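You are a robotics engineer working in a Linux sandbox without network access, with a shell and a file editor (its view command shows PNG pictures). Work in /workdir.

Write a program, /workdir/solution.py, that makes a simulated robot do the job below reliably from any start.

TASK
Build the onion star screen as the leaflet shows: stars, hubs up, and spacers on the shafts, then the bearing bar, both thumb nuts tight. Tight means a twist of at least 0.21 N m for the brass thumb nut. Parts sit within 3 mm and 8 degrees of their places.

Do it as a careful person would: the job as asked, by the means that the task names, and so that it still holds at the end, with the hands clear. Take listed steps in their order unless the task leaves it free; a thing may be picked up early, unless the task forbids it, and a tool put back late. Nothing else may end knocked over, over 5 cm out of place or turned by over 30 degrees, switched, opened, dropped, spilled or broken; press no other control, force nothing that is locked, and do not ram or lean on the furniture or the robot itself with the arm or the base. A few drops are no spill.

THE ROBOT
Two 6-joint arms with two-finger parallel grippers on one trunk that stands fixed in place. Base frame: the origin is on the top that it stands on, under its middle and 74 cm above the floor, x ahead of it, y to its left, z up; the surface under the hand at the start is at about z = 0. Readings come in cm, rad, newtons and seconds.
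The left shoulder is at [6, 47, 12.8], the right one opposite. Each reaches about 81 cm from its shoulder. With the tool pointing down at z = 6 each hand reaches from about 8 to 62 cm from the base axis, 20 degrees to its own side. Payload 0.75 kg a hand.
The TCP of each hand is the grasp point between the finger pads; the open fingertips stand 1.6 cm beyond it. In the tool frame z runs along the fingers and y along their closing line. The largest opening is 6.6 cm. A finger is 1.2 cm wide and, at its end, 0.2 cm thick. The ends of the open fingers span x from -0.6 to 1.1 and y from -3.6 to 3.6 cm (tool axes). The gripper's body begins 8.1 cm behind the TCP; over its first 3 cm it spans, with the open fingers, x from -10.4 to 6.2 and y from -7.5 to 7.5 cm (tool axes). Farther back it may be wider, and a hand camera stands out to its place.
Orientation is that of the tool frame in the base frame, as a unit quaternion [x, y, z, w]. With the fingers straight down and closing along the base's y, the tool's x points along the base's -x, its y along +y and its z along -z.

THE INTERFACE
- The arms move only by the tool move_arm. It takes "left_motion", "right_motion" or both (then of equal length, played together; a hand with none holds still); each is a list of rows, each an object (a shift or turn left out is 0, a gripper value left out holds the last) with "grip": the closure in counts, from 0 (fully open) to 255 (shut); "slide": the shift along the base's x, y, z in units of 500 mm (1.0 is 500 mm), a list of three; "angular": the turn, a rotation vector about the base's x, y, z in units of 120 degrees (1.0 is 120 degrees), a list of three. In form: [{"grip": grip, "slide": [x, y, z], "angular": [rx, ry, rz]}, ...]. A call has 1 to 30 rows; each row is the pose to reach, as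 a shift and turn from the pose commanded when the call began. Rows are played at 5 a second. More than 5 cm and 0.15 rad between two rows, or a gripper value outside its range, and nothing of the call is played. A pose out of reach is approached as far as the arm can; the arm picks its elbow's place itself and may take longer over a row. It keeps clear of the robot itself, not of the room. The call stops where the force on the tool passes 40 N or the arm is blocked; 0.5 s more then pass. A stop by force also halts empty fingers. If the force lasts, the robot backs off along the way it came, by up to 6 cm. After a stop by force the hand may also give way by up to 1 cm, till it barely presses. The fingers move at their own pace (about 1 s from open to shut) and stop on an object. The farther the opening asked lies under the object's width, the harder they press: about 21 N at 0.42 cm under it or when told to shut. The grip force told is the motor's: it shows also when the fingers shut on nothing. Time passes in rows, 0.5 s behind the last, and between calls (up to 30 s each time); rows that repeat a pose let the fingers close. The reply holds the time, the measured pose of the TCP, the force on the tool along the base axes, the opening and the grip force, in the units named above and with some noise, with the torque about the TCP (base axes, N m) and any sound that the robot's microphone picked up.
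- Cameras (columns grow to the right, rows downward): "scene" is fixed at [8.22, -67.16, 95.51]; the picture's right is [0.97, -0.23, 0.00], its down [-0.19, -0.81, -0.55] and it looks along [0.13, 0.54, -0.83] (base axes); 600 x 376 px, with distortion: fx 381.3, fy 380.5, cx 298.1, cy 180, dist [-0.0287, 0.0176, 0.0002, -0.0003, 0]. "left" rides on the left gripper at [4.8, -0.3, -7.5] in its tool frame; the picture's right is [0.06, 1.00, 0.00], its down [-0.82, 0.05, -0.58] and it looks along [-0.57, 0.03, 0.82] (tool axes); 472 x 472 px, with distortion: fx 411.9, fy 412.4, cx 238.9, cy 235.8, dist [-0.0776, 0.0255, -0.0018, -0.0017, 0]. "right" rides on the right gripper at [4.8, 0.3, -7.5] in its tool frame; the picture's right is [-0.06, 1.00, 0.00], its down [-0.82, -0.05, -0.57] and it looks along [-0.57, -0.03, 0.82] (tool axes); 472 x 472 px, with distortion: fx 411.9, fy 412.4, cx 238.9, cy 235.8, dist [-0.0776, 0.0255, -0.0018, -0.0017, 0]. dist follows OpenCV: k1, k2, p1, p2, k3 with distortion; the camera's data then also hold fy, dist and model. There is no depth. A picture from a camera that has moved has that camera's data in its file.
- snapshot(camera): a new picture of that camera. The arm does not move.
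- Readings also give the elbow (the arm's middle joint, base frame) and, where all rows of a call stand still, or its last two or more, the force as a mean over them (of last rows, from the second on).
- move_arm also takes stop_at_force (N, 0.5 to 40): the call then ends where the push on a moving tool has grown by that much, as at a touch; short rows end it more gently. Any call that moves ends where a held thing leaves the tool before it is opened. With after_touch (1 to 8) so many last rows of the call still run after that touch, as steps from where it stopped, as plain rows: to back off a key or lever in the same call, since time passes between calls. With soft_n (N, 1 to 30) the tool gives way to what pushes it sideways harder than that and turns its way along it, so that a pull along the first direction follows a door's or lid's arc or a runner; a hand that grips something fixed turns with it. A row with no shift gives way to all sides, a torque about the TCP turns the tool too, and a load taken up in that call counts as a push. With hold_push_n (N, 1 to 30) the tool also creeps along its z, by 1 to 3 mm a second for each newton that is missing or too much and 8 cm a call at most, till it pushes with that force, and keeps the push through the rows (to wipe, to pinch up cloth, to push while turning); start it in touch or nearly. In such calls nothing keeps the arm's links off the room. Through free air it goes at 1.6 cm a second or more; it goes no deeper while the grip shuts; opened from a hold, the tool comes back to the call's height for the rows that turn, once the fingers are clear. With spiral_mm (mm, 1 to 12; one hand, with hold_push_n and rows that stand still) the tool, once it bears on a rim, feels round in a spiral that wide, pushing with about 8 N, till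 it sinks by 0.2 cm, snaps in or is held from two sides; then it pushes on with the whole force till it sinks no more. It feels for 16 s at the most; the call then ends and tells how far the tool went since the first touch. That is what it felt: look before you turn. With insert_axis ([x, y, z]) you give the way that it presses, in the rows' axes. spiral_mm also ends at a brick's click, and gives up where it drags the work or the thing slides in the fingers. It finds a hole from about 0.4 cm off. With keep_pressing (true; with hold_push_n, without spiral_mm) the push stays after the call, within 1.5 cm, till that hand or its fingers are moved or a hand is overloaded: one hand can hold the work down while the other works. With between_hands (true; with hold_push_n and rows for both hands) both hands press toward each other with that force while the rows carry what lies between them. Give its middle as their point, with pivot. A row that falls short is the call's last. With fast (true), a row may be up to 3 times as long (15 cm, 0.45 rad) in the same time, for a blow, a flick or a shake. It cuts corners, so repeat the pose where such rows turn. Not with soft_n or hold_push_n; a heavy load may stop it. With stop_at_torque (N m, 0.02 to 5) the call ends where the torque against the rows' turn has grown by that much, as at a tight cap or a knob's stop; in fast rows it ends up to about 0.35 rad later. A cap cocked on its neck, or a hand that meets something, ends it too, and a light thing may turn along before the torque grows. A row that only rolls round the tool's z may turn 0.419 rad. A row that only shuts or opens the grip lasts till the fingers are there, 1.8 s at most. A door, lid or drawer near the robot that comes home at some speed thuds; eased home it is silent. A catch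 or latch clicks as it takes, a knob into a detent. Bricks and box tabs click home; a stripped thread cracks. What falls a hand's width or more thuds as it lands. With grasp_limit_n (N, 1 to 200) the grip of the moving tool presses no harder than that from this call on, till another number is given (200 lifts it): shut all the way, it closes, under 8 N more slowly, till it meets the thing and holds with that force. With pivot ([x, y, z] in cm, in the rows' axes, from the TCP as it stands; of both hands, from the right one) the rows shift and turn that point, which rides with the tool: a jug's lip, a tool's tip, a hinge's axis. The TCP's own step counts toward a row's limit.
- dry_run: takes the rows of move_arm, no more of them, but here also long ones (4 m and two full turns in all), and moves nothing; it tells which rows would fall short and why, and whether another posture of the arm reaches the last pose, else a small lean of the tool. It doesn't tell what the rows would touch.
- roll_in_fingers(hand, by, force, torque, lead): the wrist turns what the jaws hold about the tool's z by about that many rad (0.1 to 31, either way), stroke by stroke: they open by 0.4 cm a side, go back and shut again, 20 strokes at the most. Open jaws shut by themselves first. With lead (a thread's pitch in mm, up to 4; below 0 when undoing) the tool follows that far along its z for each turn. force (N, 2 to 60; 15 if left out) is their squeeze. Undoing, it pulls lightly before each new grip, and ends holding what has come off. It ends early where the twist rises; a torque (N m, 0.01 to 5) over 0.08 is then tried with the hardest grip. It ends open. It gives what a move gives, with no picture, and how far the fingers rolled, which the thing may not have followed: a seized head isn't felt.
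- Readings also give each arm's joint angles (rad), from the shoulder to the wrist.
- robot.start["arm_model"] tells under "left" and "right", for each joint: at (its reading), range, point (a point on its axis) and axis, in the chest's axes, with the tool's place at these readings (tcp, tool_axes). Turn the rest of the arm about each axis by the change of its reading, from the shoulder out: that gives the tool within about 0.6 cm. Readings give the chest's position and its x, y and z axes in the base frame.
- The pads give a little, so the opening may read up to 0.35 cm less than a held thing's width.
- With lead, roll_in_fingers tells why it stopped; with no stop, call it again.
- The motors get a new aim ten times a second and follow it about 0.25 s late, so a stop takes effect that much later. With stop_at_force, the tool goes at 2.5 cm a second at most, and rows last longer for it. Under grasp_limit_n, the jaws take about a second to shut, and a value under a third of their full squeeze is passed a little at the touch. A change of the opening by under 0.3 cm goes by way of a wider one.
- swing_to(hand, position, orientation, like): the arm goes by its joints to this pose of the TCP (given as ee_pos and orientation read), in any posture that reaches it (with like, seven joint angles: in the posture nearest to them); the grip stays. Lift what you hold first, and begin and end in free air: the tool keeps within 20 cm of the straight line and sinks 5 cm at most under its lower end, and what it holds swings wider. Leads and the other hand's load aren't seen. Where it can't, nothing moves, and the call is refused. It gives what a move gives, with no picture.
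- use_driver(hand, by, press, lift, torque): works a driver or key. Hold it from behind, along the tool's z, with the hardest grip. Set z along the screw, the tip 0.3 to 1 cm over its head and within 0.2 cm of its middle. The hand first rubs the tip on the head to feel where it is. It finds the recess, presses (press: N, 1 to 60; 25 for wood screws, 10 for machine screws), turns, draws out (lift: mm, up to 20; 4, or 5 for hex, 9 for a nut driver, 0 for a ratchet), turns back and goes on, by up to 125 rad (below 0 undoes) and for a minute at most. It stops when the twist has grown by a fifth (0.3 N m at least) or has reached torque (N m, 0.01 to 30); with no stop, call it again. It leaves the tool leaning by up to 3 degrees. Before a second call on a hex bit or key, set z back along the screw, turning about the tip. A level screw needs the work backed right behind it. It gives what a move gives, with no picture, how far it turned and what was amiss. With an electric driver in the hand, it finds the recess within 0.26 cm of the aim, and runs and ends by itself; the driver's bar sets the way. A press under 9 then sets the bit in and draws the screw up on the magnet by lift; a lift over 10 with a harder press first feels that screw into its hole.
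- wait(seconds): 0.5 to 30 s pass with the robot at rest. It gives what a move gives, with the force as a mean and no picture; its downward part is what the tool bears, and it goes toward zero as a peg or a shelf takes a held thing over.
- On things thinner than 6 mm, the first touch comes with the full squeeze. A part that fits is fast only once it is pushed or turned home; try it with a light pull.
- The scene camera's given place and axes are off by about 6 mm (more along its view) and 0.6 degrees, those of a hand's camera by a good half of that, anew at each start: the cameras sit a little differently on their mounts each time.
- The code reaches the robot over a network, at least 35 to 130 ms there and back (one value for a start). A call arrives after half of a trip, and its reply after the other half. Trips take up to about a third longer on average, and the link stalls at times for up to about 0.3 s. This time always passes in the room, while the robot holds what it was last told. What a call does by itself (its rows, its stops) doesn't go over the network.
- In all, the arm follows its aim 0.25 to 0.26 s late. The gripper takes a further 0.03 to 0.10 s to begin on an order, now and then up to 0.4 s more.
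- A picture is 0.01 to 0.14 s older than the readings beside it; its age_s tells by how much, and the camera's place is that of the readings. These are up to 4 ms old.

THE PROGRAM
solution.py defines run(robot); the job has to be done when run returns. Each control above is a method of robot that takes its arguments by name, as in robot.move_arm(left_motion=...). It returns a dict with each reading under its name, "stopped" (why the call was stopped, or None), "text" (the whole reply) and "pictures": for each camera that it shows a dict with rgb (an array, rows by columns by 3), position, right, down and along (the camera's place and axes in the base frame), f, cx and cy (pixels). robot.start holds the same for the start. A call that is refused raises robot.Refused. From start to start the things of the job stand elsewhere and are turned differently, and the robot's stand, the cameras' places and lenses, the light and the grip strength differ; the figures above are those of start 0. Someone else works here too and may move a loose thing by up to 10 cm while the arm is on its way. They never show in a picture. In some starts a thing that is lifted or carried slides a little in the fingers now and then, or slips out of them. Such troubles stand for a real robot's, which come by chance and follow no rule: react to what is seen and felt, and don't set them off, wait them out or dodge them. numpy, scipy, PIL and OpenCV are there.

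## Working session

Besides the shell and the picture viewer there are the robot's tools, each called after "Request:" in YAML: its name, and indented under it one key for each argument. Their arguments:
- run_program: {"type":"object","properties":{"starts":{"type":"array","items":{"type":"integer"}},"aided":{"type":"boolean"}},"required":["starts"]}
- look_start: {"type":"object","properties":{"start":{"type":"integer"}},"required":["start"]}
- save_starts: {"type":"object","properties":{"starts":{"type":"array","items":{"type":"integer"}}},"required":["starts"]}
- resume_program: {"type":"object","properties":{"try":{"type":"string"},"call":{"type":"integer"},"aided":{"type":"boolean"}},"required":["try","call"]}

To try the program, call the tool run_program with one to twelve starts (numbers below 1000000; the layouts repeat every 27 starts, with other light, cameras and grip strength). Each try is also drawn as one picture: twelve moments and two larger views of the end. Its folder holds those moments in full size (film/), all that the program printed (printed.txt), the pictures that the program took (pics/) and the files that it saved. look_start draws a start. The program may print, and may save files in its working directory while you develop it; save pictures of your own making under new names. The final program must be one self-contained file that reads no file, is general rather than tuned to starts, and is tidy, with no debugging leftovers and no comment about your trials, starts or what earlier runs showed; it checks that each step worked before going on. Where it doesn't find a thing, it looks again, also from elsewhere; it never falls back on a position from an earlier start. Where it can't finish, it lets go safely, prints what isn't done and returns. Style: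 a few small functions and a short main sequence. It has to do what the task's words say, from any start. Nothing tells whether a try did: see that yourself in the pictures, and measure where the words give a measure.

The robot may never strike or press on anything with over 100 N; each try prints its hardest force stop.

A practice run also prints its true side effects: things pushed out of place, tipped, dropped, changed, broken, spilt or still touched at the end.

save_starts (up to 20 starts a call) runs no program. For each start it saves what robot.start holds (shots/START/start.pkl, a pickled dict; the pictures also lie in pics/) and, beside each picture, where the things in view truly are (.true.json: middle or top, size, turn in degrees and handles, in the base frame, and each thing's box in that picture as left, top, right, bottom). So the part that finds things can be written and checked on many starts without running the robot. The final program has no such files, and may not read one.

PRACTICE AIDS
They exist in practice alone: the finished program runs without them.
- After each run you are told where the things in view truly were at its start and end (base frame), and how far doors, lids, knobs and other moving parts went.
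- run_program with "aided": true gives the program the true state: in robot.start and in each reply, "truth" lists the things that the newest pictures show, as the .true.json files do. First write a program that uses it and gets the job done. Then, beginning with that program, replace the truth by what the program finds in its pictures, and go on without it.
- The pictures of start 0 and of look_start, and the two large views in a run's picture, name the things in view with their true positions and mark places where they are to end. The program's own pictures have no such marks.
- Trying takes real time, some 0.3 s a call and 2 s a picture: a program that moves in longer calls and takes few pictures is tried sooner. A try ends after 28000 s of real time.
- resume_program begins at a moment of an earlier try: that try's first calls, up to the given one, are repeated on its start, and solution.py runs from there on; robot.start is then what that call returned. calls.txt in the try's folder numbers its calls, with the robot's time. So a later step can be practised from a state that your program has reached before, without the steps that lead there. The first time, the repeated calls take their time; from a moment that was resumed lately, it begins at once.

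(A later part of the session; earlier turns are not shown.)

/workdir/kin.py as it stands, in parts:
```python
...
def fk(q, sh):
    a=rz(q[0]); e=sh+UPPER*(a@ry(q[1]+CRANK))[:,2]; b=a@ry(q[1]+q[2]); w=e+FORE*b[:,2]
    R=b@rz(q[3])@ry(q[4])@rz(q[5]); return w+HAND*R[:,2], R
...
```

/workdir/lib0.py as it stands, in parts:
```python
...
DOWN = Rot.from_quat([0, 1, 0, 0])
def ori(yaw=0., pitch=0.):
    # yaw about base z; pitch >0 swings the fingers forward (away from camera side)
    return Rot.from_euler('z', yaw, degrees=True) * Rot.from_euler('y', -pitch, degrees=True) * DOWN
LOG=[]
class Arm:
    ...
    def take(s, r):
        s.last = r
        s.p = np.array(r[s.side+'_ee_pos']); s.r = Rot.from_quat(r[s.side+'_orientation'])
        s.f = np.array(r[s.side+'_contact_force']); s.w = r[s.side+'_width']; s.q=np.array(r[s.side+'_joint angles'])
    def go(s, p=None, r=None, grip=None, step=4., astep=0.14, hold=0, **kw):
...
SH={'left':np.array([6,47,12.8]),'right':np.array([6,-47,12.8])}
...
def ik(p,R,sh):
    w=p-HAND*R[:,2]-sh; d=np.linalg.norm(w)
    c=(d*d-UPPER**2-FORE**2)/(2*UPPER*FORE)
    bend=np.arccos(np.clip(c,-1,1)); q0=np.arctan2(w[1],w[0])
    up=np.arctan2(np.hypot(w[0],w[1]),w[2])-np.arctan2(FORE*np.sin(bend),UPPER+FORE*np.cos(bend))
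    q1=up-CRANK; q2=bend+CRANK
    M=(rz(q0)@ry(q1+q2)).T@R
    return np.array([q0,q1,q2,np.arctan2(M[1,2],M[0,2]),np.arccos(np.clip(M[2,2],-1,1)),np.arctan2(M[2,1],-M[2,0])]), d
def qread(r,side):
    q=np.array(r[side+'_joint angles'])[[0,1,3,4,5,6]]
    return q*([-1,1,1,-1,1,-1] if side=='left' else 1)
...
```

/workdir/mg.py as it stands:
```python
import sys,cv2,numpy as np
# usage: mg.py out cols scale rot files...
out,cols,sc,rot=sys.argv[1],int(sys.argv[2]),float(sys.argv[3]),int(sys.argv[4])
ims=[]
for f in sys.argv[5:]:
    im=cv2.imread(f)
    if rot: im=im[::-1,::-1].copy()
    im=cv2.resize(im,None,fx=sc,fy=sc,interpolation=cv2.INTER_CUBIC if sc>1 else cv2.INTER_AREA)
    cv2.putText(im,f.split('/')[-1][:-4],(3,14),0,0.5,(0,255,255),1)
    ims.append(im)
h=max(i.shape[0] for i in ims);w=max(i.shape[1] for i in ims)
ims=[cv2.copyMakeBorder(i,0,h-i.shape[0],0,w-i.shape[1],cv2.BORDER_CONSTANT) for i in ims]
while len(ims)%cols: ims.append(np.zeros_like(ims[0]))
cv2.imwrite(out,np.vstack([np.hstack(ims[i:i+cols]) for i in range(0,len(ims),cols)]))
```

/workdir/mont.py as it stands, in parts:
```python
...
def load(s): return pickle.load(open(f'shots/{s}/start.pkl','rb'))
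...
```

```bash
cd /workdir; python3 -c "
from lib0 import *
np.set_printoptions(precision=1,suppress=True,linewidth=190)
L,F=pickle.load(open('runs/004_start0/log.pkl','rb'))
pq=None
for f in F[:94]:
    r=f['last'];s=f['side'];q=qread(r,s)
    qc,d=ik(f['cp'],f['cr'],SH[s])
    if pq is not None and (f['tag']!='rnd' or np.random.rand()<.4) and (f['tag']!='still' or np.random.rand()<.3): print(f['tag'][0],'err',np.round((q-qc)*1000).astype(int),'dcmd',np.round((qc-pq)*1000).astype(int),'mm',(np.array(r[s+'_ee_pos'])-f['cp'])*10, np.array(r[s+'_contact_force']))
    pq=qc
"; python3 mg.py view/a.png 4 1 1 $(ls runs/004_start0/pics/*right.png | head -9| tail -8)
```

```text
v err [  3 -18  23  -6 -10   1] dcmd [-205  108 -226  290    7 -632] mm [-1.1 -3.   1.5] [-3.4 -9.5 -3.6]
v err [-1  1 -6 12  7 -4] dcmd [ -69 -720  940  -65 -409 -652] mm [-1.9  0.8  1.2] [2.1 6.1 3.2]
v err [ -7  -6   1  14   2 -10] dcmd [  97  202 -284  -22   56   22] mm [-0.9 -1.4  1.5] [-1.4 -5.9 -4.2]
v err [-6 -1 -2 18 14  1] dcmd [-322  201 -364  139  405 -762] mm [-2.5 -1.6  1.1] [-4.8 -7.2 -6.1]
v err [ -5 -13   1   6   0  -7] dcmd [ 185   87   19  -22 -126 1223] mm [-0.  -1.9  4.8] [-0.2 -1.7  2. ]
v err [ 4 -6  4 -9 -2 -4] dcmd [  -2  218 -465   51  263  499] mm [ 0.2 -0.6  1.3] [ -5.4 -13.1  -8.9]
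v err [-10  20 -15  21  26 -11] dcmd [ -159  -229   581     2  -481 -1735] mm [ 0.2 -0.3 -4.4] [6.5 9.4 3.8]
v err [-12  17  -1  22  11 -11] dcmd [ -52 -187    3   -5  222  -37] mm [ 0.4  0.5 -6.3] [ 0.5  0.1 -4.4]
v err [-16 -10  -9  20  17 -20] dcmd [ 60 121  19 -29 -99 341] mm [ 0.8 -3.8  6.5] [1.4 0.6 4.3]
v err [  3 -22  41  -2 -16  -4] dcmd [ 520  447 -645 -360  294 1584] mm [-0.7 -3.6 -0.2] [ -0.3 -15.3  -6.7]
v err [-33  12 -27  31  36 -38] dcmd [ -898 -1127  1398   582  -704 -2187] mm [ 2.2 -1.4  5.8] [4.4 4.4 2.4]
v err [-11   0  -8  18  18  -5] dcmd [ 315  744 -995 -242  728  292] mm [-1.  -2.2  2.5] [-6.4 -8.2 -7.5]
v err [  9 -11  17 -11  -1  -4] dcmd [ 534  162   45 -341 -187 2089] mm [-1.8 -3.1  1.1] [-0.7 -9.4 -3.8]
v err [-4 -9  5  9 -3  2] dcmd [ -394   -56  -274   421   304 -1287] mm [-0.4 -1.4  1.8] [-5.7 -9.5 -7.4]
v err [ 0 -2  3 -5  2 -3] dcmd [  66  341 -217   16 -196  825] mm [ 0.5 -1.6  0.4] [-2.5 -5.9 -0.4]
v err [-6 16 -5 12  4  0] dcmd [ -64 -313  254  -33  107 -830] mm [ 1.3  1.5 -4.6] [ 6.1 12.6  7.4]
v err [ -8  27 -23  20  26  -5] dcmd [ -70  -51  177  -39 -193 -779] mm [ 0.4  2.1 -4.1] [ 7.4 12.4  5.5]
v err [ 0 -3 -2 -5  0 -9] dcmd [ 249  223 -430  -45  207 1652] mm [ 0.8 -0.7  1.8] [ -4.4 -14.9  -7.9]
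v err [  3  -7  -6   1  14 -10] dcmd [ 266 -732 1243 -392 -636 -106] mm [-1.2 -1.9  3.8] [0.4 6.8 2.9]
v err [-13  -3  -7  21  20 -14] dcmd [ -600    58  -297   460   230 -1494] mm [-1.8 -2.4  2.9] [-4.1 -5.2 -5.4]
v err [ -7  12 -25  10  32  -5] dcmd [ -95 -141  260  106 -326 -197] mm [0.4 0.4 2.9] [4.8 5.1 4.2]
h err [ -2  20 -11   9  13  -8] dcmd [ 291  651 -698 -192  331 1144] mm [-0.2  1.7 -5.5] [ 6.6 11.   3.6]
h err [ -2 -13  19   3  -3  -3] dcmd [0 0 0 0 0 0] mm [-2.  -3.2  0.2] [-5.  -8.7 -4. ]
h err [ 0 18 -2  5  4 -3] dcmd [0 0 0 0 0 0] mm [-0.6  1.5 -7.4] [ 4.8 13.1  2.9]
h err [-3 -6 10  5 -1 -8] dcmd [0 0 0 0 0 0] mm [ 0.  -2.6  0. ] [ -3.9 -10.4  -4.5]
h err [-3 -3 -5  5  7 -8] dcmd [0 0 0 0 0 0] mm [ 0.6 -1.1  2.8] [-0.3  1.1  2. ]
h err [-3 -3 15  5 -1 -4] dcmd [0 0 0 0 0 0] mm [-0.5 -2.4 -3.5] [-2.5 -6.5 -4.5]
s err [-1  3  3  8  4 -1] dcmd [0 0 0 0 0 0] mm [-1.4 -0.5 -2.9] [-0.2  2.1  0.3]
r err [ 0 -6 19  2 -9 -2] dcmd [ -1   8 -16  10  14   0] mm [-0.8 -1.8 -3.5] [-3.1 -6.1 -5. ]
r err [-1  8  0  7  1 -7] dcmd [  1 -14  27  -3 -23   5] mm [-0.   0.6 -3.9] [ 5.4 10.   4.7]
r err [-3  7  1 10  4 -7] dcmd [  5 -11  12  -2  -9   1] mm [-0.5 -0.2 -3.3] [3.8 7.6 2.6]
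r err [ 0 -4 19  1 -8 -4] dcmd [ -2  10 -18  11  17   2] mm [-0.7 -1.8 -4.2] [-0.4 -2.  -3.2]
r err [-10  -8  17  14  -6 -17] dcmd [ 7 -1 -4 -3  9 12] mm [-0.  -2.7 -1.6] [-0.9 -1.7 -2.5]
r err [ 2  7  5  3 -2 -5] dcmd [-10 -22  43  11 -31 -20] mm [-1.3  0.4 -5. ] [ 5.1 12.2  2.9]
r err [ -1 -14  17   5  -1  -9] dcmd [  0  29 -48   9  34   4] mm [-2.4 -3.4  1.4] [-4.4 -9.7 -4.7]
r err [ -1 -10  18   7  -4  -5] dcmd [-10  13 -21  11  24  -3] mm [-2.2 -2.3 -1.1] [-4.3 -7.4 -4.3]
r err [ -7   0  -1  14   6 -10] dcmd [  5  -9  16  -6 -14   5] mm [-0.1 -1.2  0.2] [4.2 7.  2.5]
r err [-1 -5  7  3 -3 -1] dcmd [ -1  -4   8   5   0 -10] mm [-0.6 -0.9  0. ] [-1.1 -0.3 -0.4]
r err [-1 12  0  5  6  2] dcmd [-17 -25  31  18 -25 -24] mm [-0.2  0.1 -5.4] [ 5.6 11.3  3.7]
s err [-1  8  6  5 -1  2] dcmd [0 0 0 0 0 0] mm [-0.4 -0.3 -5.4] [ 5.3 11.6  4.2]
r err [-2  4  3 13 -3 -9] dcmd [ 41   4   4 -29   6  48] mm [-1.5  1.2 -2.8] [2.5 5.5 1.2]
r err [  3 -14  19   3  -6  -4] dcmd [ -4  25 -41  10  57   3] mm [-3.6 -2.3  0.7] [-4.5 -9.9 -5.2]
s err [ -5   2   8  12  -2 -10] dcmd [0 0 0 0 0 0] mm [-0.6 -0.6 -3.7] [3.9 7.8 2.9]
r err [-2 -3 16  8 -4 -5] dcmd [ -3   5  -8   7   4 -11] mm [-2.  -1.6 -3.4] [-2.2 -4.5 -4.7]
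r err [  2   7   6   3   4 -12] dcmd [ -1  10 -12   5   2  18] mm [-1.8 -1.1 -4.6] [ 0.7  0.9 -1.1]
r err [ 0 -6 16  7 -1 -2] dcmd [-17  13 -10  -8  -6 -35] mm [-2.7 -2.7 -2. ] [-1.3 -2.5 -0.6]
r err [ -9 -19  25   7 -11  -2] dcmd [ 10  44 -88   9  95 -14] mm [-0.1 -4.7  1.3] [ -5.  -10.   -3.8]
s err [ -9 -19  24   9  -9  -2] dcmd [0 0 0 0 0 0] mm [-0.1 -4.4  1.5] [ -4.8 -10.3  -5.4]
r err [  0 -13  22   1  -5   0] dcmd [-17  22 -40  32  22 -13] mm [-1.4 -3.4 -0.8] [-4.3 -7.9 -4.3]
r err [ -6 -17  28   7 -10  -7] dcmd [ 13   4 -17  -7  19  12] mm [-0.2 -4.4 -1.2] [-3.4 -7.6 -4.1]
r err [-3  8  8  7  0 -3] dcmd [-11 -14  19  12 -28 -20] mm [-0.1 -0.7 -6. ] [ 6.  10.9  2.7]
r err [-9  2 10 10  7 -5] dcmd [  5   4  -3  -3 -17  -2] mm [ 0.3 -3.8 -4.7] [ 0.4  0.7 -0.8]
r err [ -4 -17  20   5  -6 -10] dcmd [-19  45 -76  23  93   3] mm [-1.3 -3.6  1.3] [-4.2 -9.7 -4.9]
r err [-7 10  4 10  1 -4] dcmd [  3 -27  37 -19 -38 -17] mm [ 0.7 -0.2 -5.8] [ 5.9 11.9  3.7]
r err [-10  -3   2  13   2 -16] dcmd [  2  12  24  -3 -29  12] mm [ 0.8 -1.5  0.6] [4.1 5.2 4.2]
s err [ -1 -20  28   1 -13   0] dcmd [0 0 0 0 0 0] mm [-1.8 -3.2  1.2] [-4.8 -9.  -4.3]
r err [ 3 11  1 -3  6 -7] dcmd [ -19  -72  129   73 -134   55] mm [-0.2 -0.3 -5.7] [ 5.  12.4  3.2]
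r err [ -1 -14  17   2  -3  -6] dcmd [ -22   76 -119  104   39   51] mm [-2.2 -3.   0.9] [ -4.9 -10.9  -4.7]
r err [-3  1 -6 10  8 -4] dcmd [-26 -14  44  -3 -27 -83] mm [-0.2 -0.4  1. ] [3.4 5.7 4. ]
r err [ -5 -11  -1  12   7  -2] dcmd [  54   33    8 -120  -37  -41] mm [-1.2 -1.5  5.2] [-1.3 -1.3  1.2]
```

View /workdir/view/a.png

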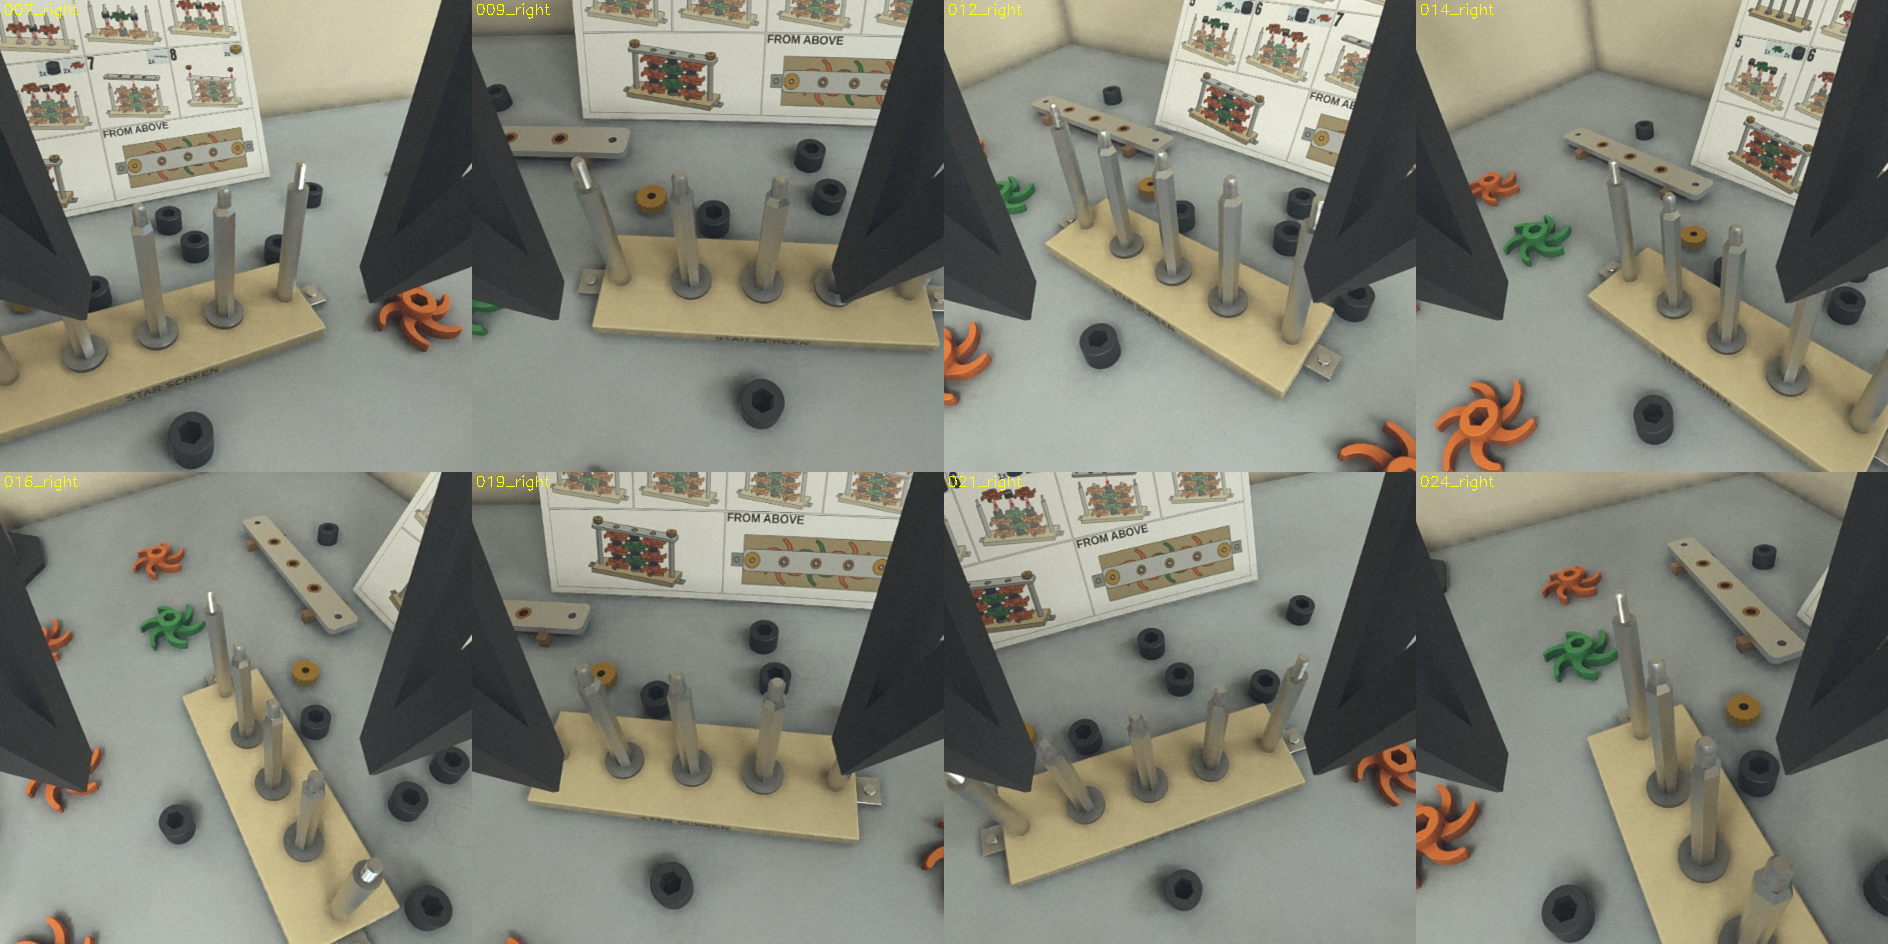

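```bash
cd /workdir; cat >> kin.py <<'E'
def jac(q,sh):
    p,R=fk(q,sh);J=np.zeros((6,6))
    for i in range(6):
        d=np.zeros(6);d[i]=1e-5
        p2,R2=fk(q+d,sh);J[:3,i]=(p2-p)/1e-5;J[3:,i]=Rot.from_matrix(R2@R.T).as_rotvec()/1e-5
    return J
E
cat base.py kin.py > lib0.py; python3 -c "
from lib0 import *
np.set_printoptions(precision=1,suppress=True,linewidth=190,sign=' ',floatmode='fixed')
L,F=pickle.load(open('runs/004_start0/log.pkl','rb'))
pq=None
f3=lambda v,n=1:' '.join(f'{x:5.{n}f}' for x in v)
for f in F[27:52]+F[127:150]:
    r=f['last'];s=f['side'];q=qread(r,s)
    qc,d=ik(f['cp'],f['cr'],SH[s]);J=jac(q,SH[s])
    tau=J[:3].T@r[s+'_contact_force']/100+J[3:].T@r[s+'_moment']
    e=Rot.from_quat(r[s+'_orientation'])*Rot.from_matrix(f['cr']).inv()
    if pq is not None: print(f['tag'][0],r['time'],'dcmd',f3((f['cp']-pq)*10),'|mm',f3((np.array(r[s+'_ee_pos'])-f['cp'])*10),'|mrad',f3(e.as_rotvec()*1000,0),'|dq',f3((q-qc)*1000,0),'|tau',f3(tau,2))
    pq=f['cp']
"
```

```text
r 77.7 dcmd   1.0  -1.9  -0.2 |mm  -1.5  -0.5  -3.0 |mrad    -5    12    -2 |dq    -1     3     3    10     4    -1 |tau -0.11  0.61  1.10  0.00  0.54  0.03
s 79.3 dcmd   0.0   0.0   0.0 |mm  -1.4  -0.5  -2.9 |mrad    -5    12    -2 |dq    -1     3     3     8     4    -1 |tau  0.49  0.23 -0.21  0.28 -0.14  0.02
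r 80.3 dcmd  -1.2   1.5   0.8 |mm  -0.8  -1.8  -3.5 |mrad    -2     2    -1 |dq    -0    -6    19     2    -9    -2 |tau  0.00  1.52  2.62  0.00  1.19 -0.00
r 81.1 dcmd  -0.3  -1.5  -1.8 |mm  -0.0   0.6  -3.9 |mrad    -6     6     4 |dq    -1     8     0     7     1    -7 |tau -0.13 -1.08 -3.43 -0.14 -2.11 -0.00
r 81.9 dcmd   2.1   0.7   0.7 |mm  -3.0  -1.3  -2.2 |mrad    -3    10     6 |dq     2    -4    13     8    -0    -6 |tau  0.32  1.26  2.73  0.14  1.41  0.01
r 82.7 dcmd  -2.3  -0.3   1.3 |mm  -0.5  -0.2  -3.3 |mrad    -7    12     2 |dq    -3     7     1    10     4    -7 |tau  0.05 -0.26 -2.16 -0.02 -1.47 -0.03
r 83.5 dcmd  -0.7   1.1   0.6 |mm  -0.7  -1.8  -4.2 |mrad    -5     4     3 |dq    -0    -4    19     1    -8    -4 |tau -0.24  1.11  1.16 -0.16  0.23 -0.00
s 85.1 dcmd   0.0   0.0   0.0 |mm  -1.2  -1.9  -3.9 |mrad    -5     8     3 |dq    -0    -4    17     5    -6    -4 |tau  0.30  0.74  0.65  0.09  0.00  0.01
r 85.9 dcmd   1.9   0.3  -0.8 |mm  -1.3  -2.9  -2.0 |mrad    -7    14     3 |dq    -3    -3    11    10     5    -7 |tau -0.18  1.04  2.46  0.08  1.38 -0.01
r 86.8 dcmd   2.5   0.1  -2.6 |mm  -3.6  -2.2   0.8 |mrad     1     2     1 |dq     4   -11    13     5     0     1 |tau  0.10  0.59  0.96  0.11  0.66 -0.02
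r 87.7 dcmd  -1.7   1.1   1.9 |mm  -1.7  -2.9  -0.5 |mrad     2    13     3 |dq    -4    -9    15    13    -3    -7 |tau  0.17  1.31  3.17  0.26  1.77  0.03
r 88.5 dcmd  -2.8   0.2   1.7 |mm  -0.0  -2.7  -1.6 |mrad     4    14     8 |dq   -10    -8    17    14    -6   -17 |tau  0.05  0.83  0.98  0.11  0.25 -0.03
r 89.2 dcmd   0.5  -4.3  -2.7 |mm  -1.3   0.4  -5.0 |mrad    -9     7     5 |dq     2     7     5     3    -2    -5 |tau  0.43 -0.13 -3.26  0.10 -2.47  0.01
s 90.8 dcmd   0.0   0.0   0.0 |mm  -1.4   0.0  -5.0 |mrad    -9     7     5 |dq    -0     5     7     3    -2    -5 |tau  0.09 -0.19 -2.80 -0.01 -2.06 -0.01
r 91.6 dcmd   0.5   4.9   1.3 |mm  -2.4  -3.4   1.4 |mrad     2     3     7 |dq    -1   -14    17     5    -1    -9 |tau -0.20  1.07  3.23 -0.11  1.98 -0.01
r 92.4 dcmd  -0.7  -1.6  -0.2 |mm   0.7  -0.6  -3.9 |mrad     0    12     2 |dq    -6     3     6    11    -5    -8 |tau -0.11 -1.04 -3.27 -0.06 -2.03 -0.03
r 93.2 dcmd   2.1  -0.9   0.2 |mm  -2.2  -2.3  -1.1 |mrad    -0     8     3 |dq    -1   -10    18     7    -4    -5 |tau  0.17  1.09  2.74  0.09  1.56  0.05
r 94.0 dcmd  -1.3  -0.4  -0.5 |mm  -0.1  -1.2   0.2 |mrad     2    13     2 |dq    -7    -0    -1    14     6   -10 |tau -0.26 -0.26 -2.07 -0.08 -1.43  0.01
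r 95.0 dcmd   0.3  -0.4  -0.5 |mm   0.2   0.0  -4.7 |mrad    -7    10     5 |dq    -3     9     2     5     2    -8 |tau  0.47 -0.81 -3.80  0.15 -2.56  0.00
s 96.5 dcmd   0.0   0.0   0.0 |mm   0.1  -0.1  -4.7 |mrad    -7    10     5 |dq    -3     7     2     5     2    -8 |tau  0.25 -0.26 -2.95  0.04 -2.15 -0.03
r 97.3 dcmd  -1.2   0.4   0.8 |mm   0.4  -1.8  -5.3 |mrad    -7    13     7 |dq    -6     1    13     9    -6   -14 |tau -0.21  1.03  0.93  0.02  0.04 -0.02
r 98.1 dcmd   2.8   1.4  -0.4 |mm  -1.7  -2.7  -0.7 |mrad    -1     8    10 |dq    -2   -10    17     7    -3   -11 |tau -0.05  0.98  2.82  0.13  1.64 -0.04
r 98.9 dcmd  -1.3  -1.5  -0.6 |mm  -0.6  -0.9   0.0 |mrad     1     2     1 |dq    -1    -5     7     3    -3    -1 |tau  0.39 -0.11  0.03  0.08 -0.08  0.01
r 99.7 dcmd  -1.5   1.7   1.8 |mm  -0.3  -3.6  -1.7 |mrad    -2     8     0 |dq    -6   -10    19     7    -4    -5 |tau -0.29  1.47  2.81 -0.11  1.38  0.02
h 210.9 dcmd  -8.6  59.4  -0.8 |mm  -1.5   0.7  -7.5 |mrad    11     8    -3 |dq    -2    -1    26    -5   -14     1 |tau  0.26  1.82  2.01  0.02  0.84 -0.03
r 211.9 dcmd  -0.6   0.5  -0.1 |mm   0.5   0.0  -9.8 |mrad    12    13     0 |dq     3    10    15    -9    -9     3 |tau -0.12 -1.31 -3.72 -0.03 -2.84  0.00
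s 213.4 dcmd   0.0   0.0   0.0 |mm   0.6   0.4 -10.4 |mrad    14    13     2 |dq     3    10    19    -9   -11     3 |tau -0.18 -0.96 -3.41 -0.05 -2.72  0.02
r 214.3 dcmd   0.9  -2.2   0.7 |mm  -1.4   1.9  -2.7 |mrad     2     2    -2 |dq    -2   -12    30    -2   -16    -0 |tau -0.16  1.58  3.23 -0.09  2.22 -0.00
r 215.2 dcmd  -1.1   2.5   0.1 |mm  -1.3  -0.5  -2.3 |mrad    -3     2    -0 |dq    -2    -5    16    -6   -13    -3 |tau -0.41 -0.69 -1.17 -0.03 -0.93 -0.04
r 215.9 dcmd   0.2   1.1  -1.8 |mm   0.1  -0.6 -10.8 |mrad    15    11    -0 |dq     1    13    15    -6    -9     2 |tau -0.21 -0.80 -3.77 -0.05 -3.15  0.00
r 216.7 dcmd   1.6  -0.5   1.6 |mm  -1.6   0.1 -12.6 |mrad    16     9     1 |dq    -3     6    31    -4   -18    -3 |tau -0.23  1.09 -0.67 -0.15 -1.38  0.01
r 217.5 dcmd  -0.1  -2.2   0.4 |mm  -1.5   2.4  -4.5 |mrad     6     4    -6 |dq     1   -10    32    -2   -15     3 |tau -0.31  1.50  2.64 -0.16  1.67  0.04
s 219.1 dcmd   0.0   0.0   0.0 |mm  -1.4   2.2  -4.2 |mrad     6     4    -6 |dq     1   -10    32    -2   -15     3 |tau -0.02  1.32  2.69 -0.06  1.85  0.02
r 219.9 dcmd  -1.4   2.6  -2.3 |mm   0.1   0.1 -10.9 |mrad    14    12     5 |dq     2     8    23    -5   -13    -4 |tau -0.36 -0.90 -3.77 -0.03 -3.09 -0.01
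r 220.7 dcmd   1.1  -0.9   1.7 |mm  -1.5   1.6  -6.8 |mrad     7     8    -0 |dq     1    -7    35    -5   -17    -1 |tau  0.23  1.36  2.00  0.05  1.05 -0.06
r 221.5 dcmd  -0.3   0.6  -0.7 |mm  -1.2   1.0  -5.9 |mrad    14    10    -4 |dq     0     4    13    -4     1     4 |tau  0.16  1.07  0.26  0.05 -0.39 -0.01
r 222.3 dcmd   1.3  -1.6  -0.7 |mm  -2.1   1.9  -4.0 |mrad     7     4    -4 |dq    -2   -10    29    -1   -13     2 |tau -0.08  1.69  2.82 -0.10  1.75  0.01
r 223.1 dcmd  -2.2  -0.7   0.8 |mm  -0.0   2.9  -0.3 |mrad    -3    -3     0 |dq     1   -16    31     2   -16    -1 |tau  0.40  1.27  3.27  0.09  2.40 -0.04
s 224.7 dcmd   0.0   0.0   0.0 |mm   0.1   2.5  -0.0 |mrad    -1    -2     2 |dq     1   -15    25     2   -12    -2 |tau -0.27  0.97  2.53 -0.11  1.88 -0.00
r 225.5 dcmd   0.2  -0.8  -0.6 |mm   0.3   2.1   0.3 |mrad    -7     5     1 |dq     5   -14    20    -7   -11     0 |tau -0.28 -1.50 -2.00 -0.07 -1.01 -0.02
r 226.3 dcmd  -0.1   1.1   1.9 |mm  -1.0   1.9  -1.4 |mrad     3    -4     2 |dq    -1   -10    23     4   -10    -3 |tau -0.04  1.77  3.12 -0.06  1.98 -0.02
r 227.1 dcmd   1.7   1.5  -4.1 |mm  -1.8  -0.1  -5.3 |mrad     3     2    -3 |dq    -2    -2    21    -2   -14     1 |tau -0.11 -0.92 -2.67  0.08 -2.00 -0.00
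r 227.9 dcmd  -1.6  -1.1   1.7 |mm   0.6   1.6  -6.8 |mrad     7    12     2 |dq     6    -0    23    -9   -11     1 |tau  0.66  1.49  2.27  0.12  1.31 -0.00
r 228.7 dcmd   1.6   0.2   0.9 |mm  -3.3   1.0  -1.9 |mrad     2    -2    -6 |dq    -5   -11    25    -1   -13     1 |tau  0.39  1.50  3.16  0.18  2.19  0.01
s 230.3 dcmd   0.0   0.0   0.0 |mm  -3.0   1.1  -1.7 |mrad     2     0    -6 |dq    -5   -11    24    -1   -11     1 |tau -0.16  1.63  3.09 -0.04  2.06  0.01
r 231.1 dcmd  -1.9   1.7   0.3 |mm   0.3   0.3  -4.0 |mrad     4     6     4 |dq     2     3     6    -4    -2    -1 |tau  0.23 -1.33 -2.76  0.16 -1.88  0.02
r 231.9 dcmd   1.6  -2.4  -0.7 |mm  -1.5   2.7  -3.8 |mrad     6     8     0 |dq     2   -10    28    -7   -11    -1 |tau -0.17  1.60  2.61 -0.22  1.68 -0.01
```

```bash
cd /workdir; cat lib0.py > solution.py; cat >> solution.py <<'E'
FR=[]
def rec(A,tag):
    FR.append(dict(tag=tag,side=A.side,cp=A.cp.copy(),cr=A.cr.as_matrix(),last={k:v for k,v in A.last.items() if k not in('pictures','truth','text')}))
def run(robot):
    rng=np.random.default_rng(0)
    L, A = Arm(robot,'left'), Arm(robot,'right')
    L.go([25,40,30]); A.cr=DOWN
    p0=np.array([22,-8,20.])
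    A.go(p0,ori(20,10));rec(A,'a')
    for k in range(12):
        A.take(robot.wait(seconds=0.5));rec(A,'wait')
    for k in range(12):
        A.go();rec(A,'still')
    for ax in range(3):
        for s in [1]*12+[-1]*24+[1]*12:
            d=np.zeros(3);d[ax]=0.07*s
            A.go(A.cp+d);rec(A,'c%d'%ax)
    q,_=ik(A.cp,A.cr.as_matrix(),SH['right'])
    for j in range(5):
        for s in [1]*10+[-1]*20+[1]*10:
            q[j]+=0.003*s;p,R=fk(q,SH['right'])
            A.go(p,Rot.from_matrix(R));rec(A,'j%d'%j)
    pickle.dump((LOG,FR),open('log.pkl','wb'))
E
cat > plot.py <<'E'
import numpy as np,cv2
COL=[(200,0,0),(0,140,0),(0,0,220),(180,140,0),(180,0,180),(0,140,220),(0,0,0),(120,120,120)]
def plot(panels,out,W=1500,H=200,marks=()):
    ims=[]
    for name,Y in panels:
        Y=np.array(Y,float); Y=Y[:,None] if Y.ndim==1 else Y
        im=np.full((H,W,3),255,np.uint8);lo,hi=np.nanmin(Y),np.nanmax(Y);hi=hi+1e-9
        X=50+np.arange(len(Y))*(W-60)/max(1,len(Y)-1);f=lambda y:H-8-(y-lo)/(hi-lo)*(H-16)
        for m in marks: cv2.line(im,(int(X[m]),0),(int(X[m]),H),(200,200,200))
        if lo<0<hi: cv2.line(im,(50,int(f(0))),(W,int(f(0))),(200,200,200))
        for k in range(Y.shape[1]):
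            cv2.polylines(im,[np.c_[X,f(np.nan_to_num(Y[:,k]))].astype(np.int32)],False,COL[k%8],1,cv2.LINE_AA)
        for t,y in((f'{hi:.3g}',14),(f'{lo:.3g}',H-4),(name,H//2)): cv2.putText(im,t,(0,y),0,0.45,(0,0,0))
        im[-1]=0;ims.append(im)
    cv2.imwrite(out,np.vstack(ims))
E
```

```text
(no output)
```

Request:
run_program:
  starts: [0]
  aided: true

```text
start 0: the program ran to its end; ended at 302 s after 370 calls; force stops 0; side effects: none; picture: runs/005_start0/film.png
truly, at the start (base frame, cm): cleaning star middle [13.8, 24.6, 1.1], turned 81.0 degrees; hex spacer middle [38.9, -20.4, 1.1], turned 113.0 degrees; cleaning star middle [9.7, -13.1, 1.1], turned 162.0 degrees; hex spacer middle [23.1, -5.9, 1.1], turned 88.0 degrees; cleaning star middle [30.4, 19.3, 1.1], turned -176.0 degrees; hex spacer middle [42.6, -12.5, 1.1], turned -20.0 degrees; cleaning star middle [47.2, -47.1, 1.1], turned -90.0 degrees; hex spacer middle [48.2, -11.1, 1.1], turned -115.0 degrees; cleaning star middle [14.0, 4.1, 1.1], turned 159.0 degrees; hex spacer middle [57.5, 27.0, 1.1], turned -88.0 degrees; cleaning star middle [35.0, -45.3, 1.1], turned -33.0 degrees; hex spacer middle [47.2, -29.2, 1.1], turned 58.0 degrees; cleaning star middle [27.0, -28.5, 1.1], turned 58.0 degrees; hex spacer middle [39.3, -1.6, 1.1], turned -29.0 degrees; cleaning star middle [32.9, 34.0, 1.1], turned 151.0 degrees; bearing bar middle [48.8, 21.7, 1.8], turned -90.0 degrees
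truly, at the end (base frame, cm): cleaning star middle [13.8, 24.6, 1.1], turned 81.0 degrees; hex spacer middle [38.9, -20.4, 1.1], turned 113.0 degrees; hex spacer middle [23.1, -5.9, 1.1], turned 88.0 degrees; cleaning star middle [30.4, 19.3, 1.1], turned -176.0 degrees; hex spacer middle [42.6, -12.5, 1.1], turned -20.0 degrees; cleaning star middle [47.2, -47.1, 1.1], turned -90.0 degrees; hex spacer middle [48.2, -11.1, 1.1], turned -115.0 degrees; cleaning star middle [14.0, 4.1, 1.1], turned 159.0 degrees; hex spacer middle [57.5, 27.0, 1.1], turned -88.0 degrees; cleaning star middle [35.0, -45.3, 1.1], turned -33.0 degrees; hex spacer middle [47.2, -29.2, 1.1], turned 58.0 degrees; cleaning star middle [27.0, -28.5, 1.1], turned 58.0 degrees; hex spacer middle [39.3, -1.6, 1.1], turned -29.0 degrees; cleaning star middle [32.9, 34.0, 1.1], turned 151.0 degrees; bearing bar middle [48.8, 21.7, 1.8], turned -90.0 degrees; brass thumb nut middle [41.5, 4.6, 0.8], turned 112.0 degrees
```

```bash
cd /workdir; python3 -c "
from lib0 import *;from plot import plot;import glob
L,F=pickle.load(open(sorted(glob.glob('runs/*/log.pkl'))[-1],'rb'))
s='right'
cp=np.array([f['cp'] for f in F]);p=np.array([f['last'][s+'_ee_pos'] for f in F])
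qc=np.array([ik(f['cp'],f['cr'],SH[s])[0] for f in F]);q=np.array([qread(f['last'],s) for f in F])
m=[i for i in range(1,len(F)) if F[i]['tag']!=F[i-1]['tag']]
plot([('xyz'[k],(np.c_[cp[:,k],p[:,k]]-cp[0,k])*10) for k in range(3)]+[('q%d'%k,(np.c_[qc[:,k],q[:,k]]-qc[0,k])*1000) for k in range(6)]+[('F',[f['last'][s+'_contact_force'] for f in F])],'view/a.png',marks=m,H=140)
"
```

```text
(no output)
```

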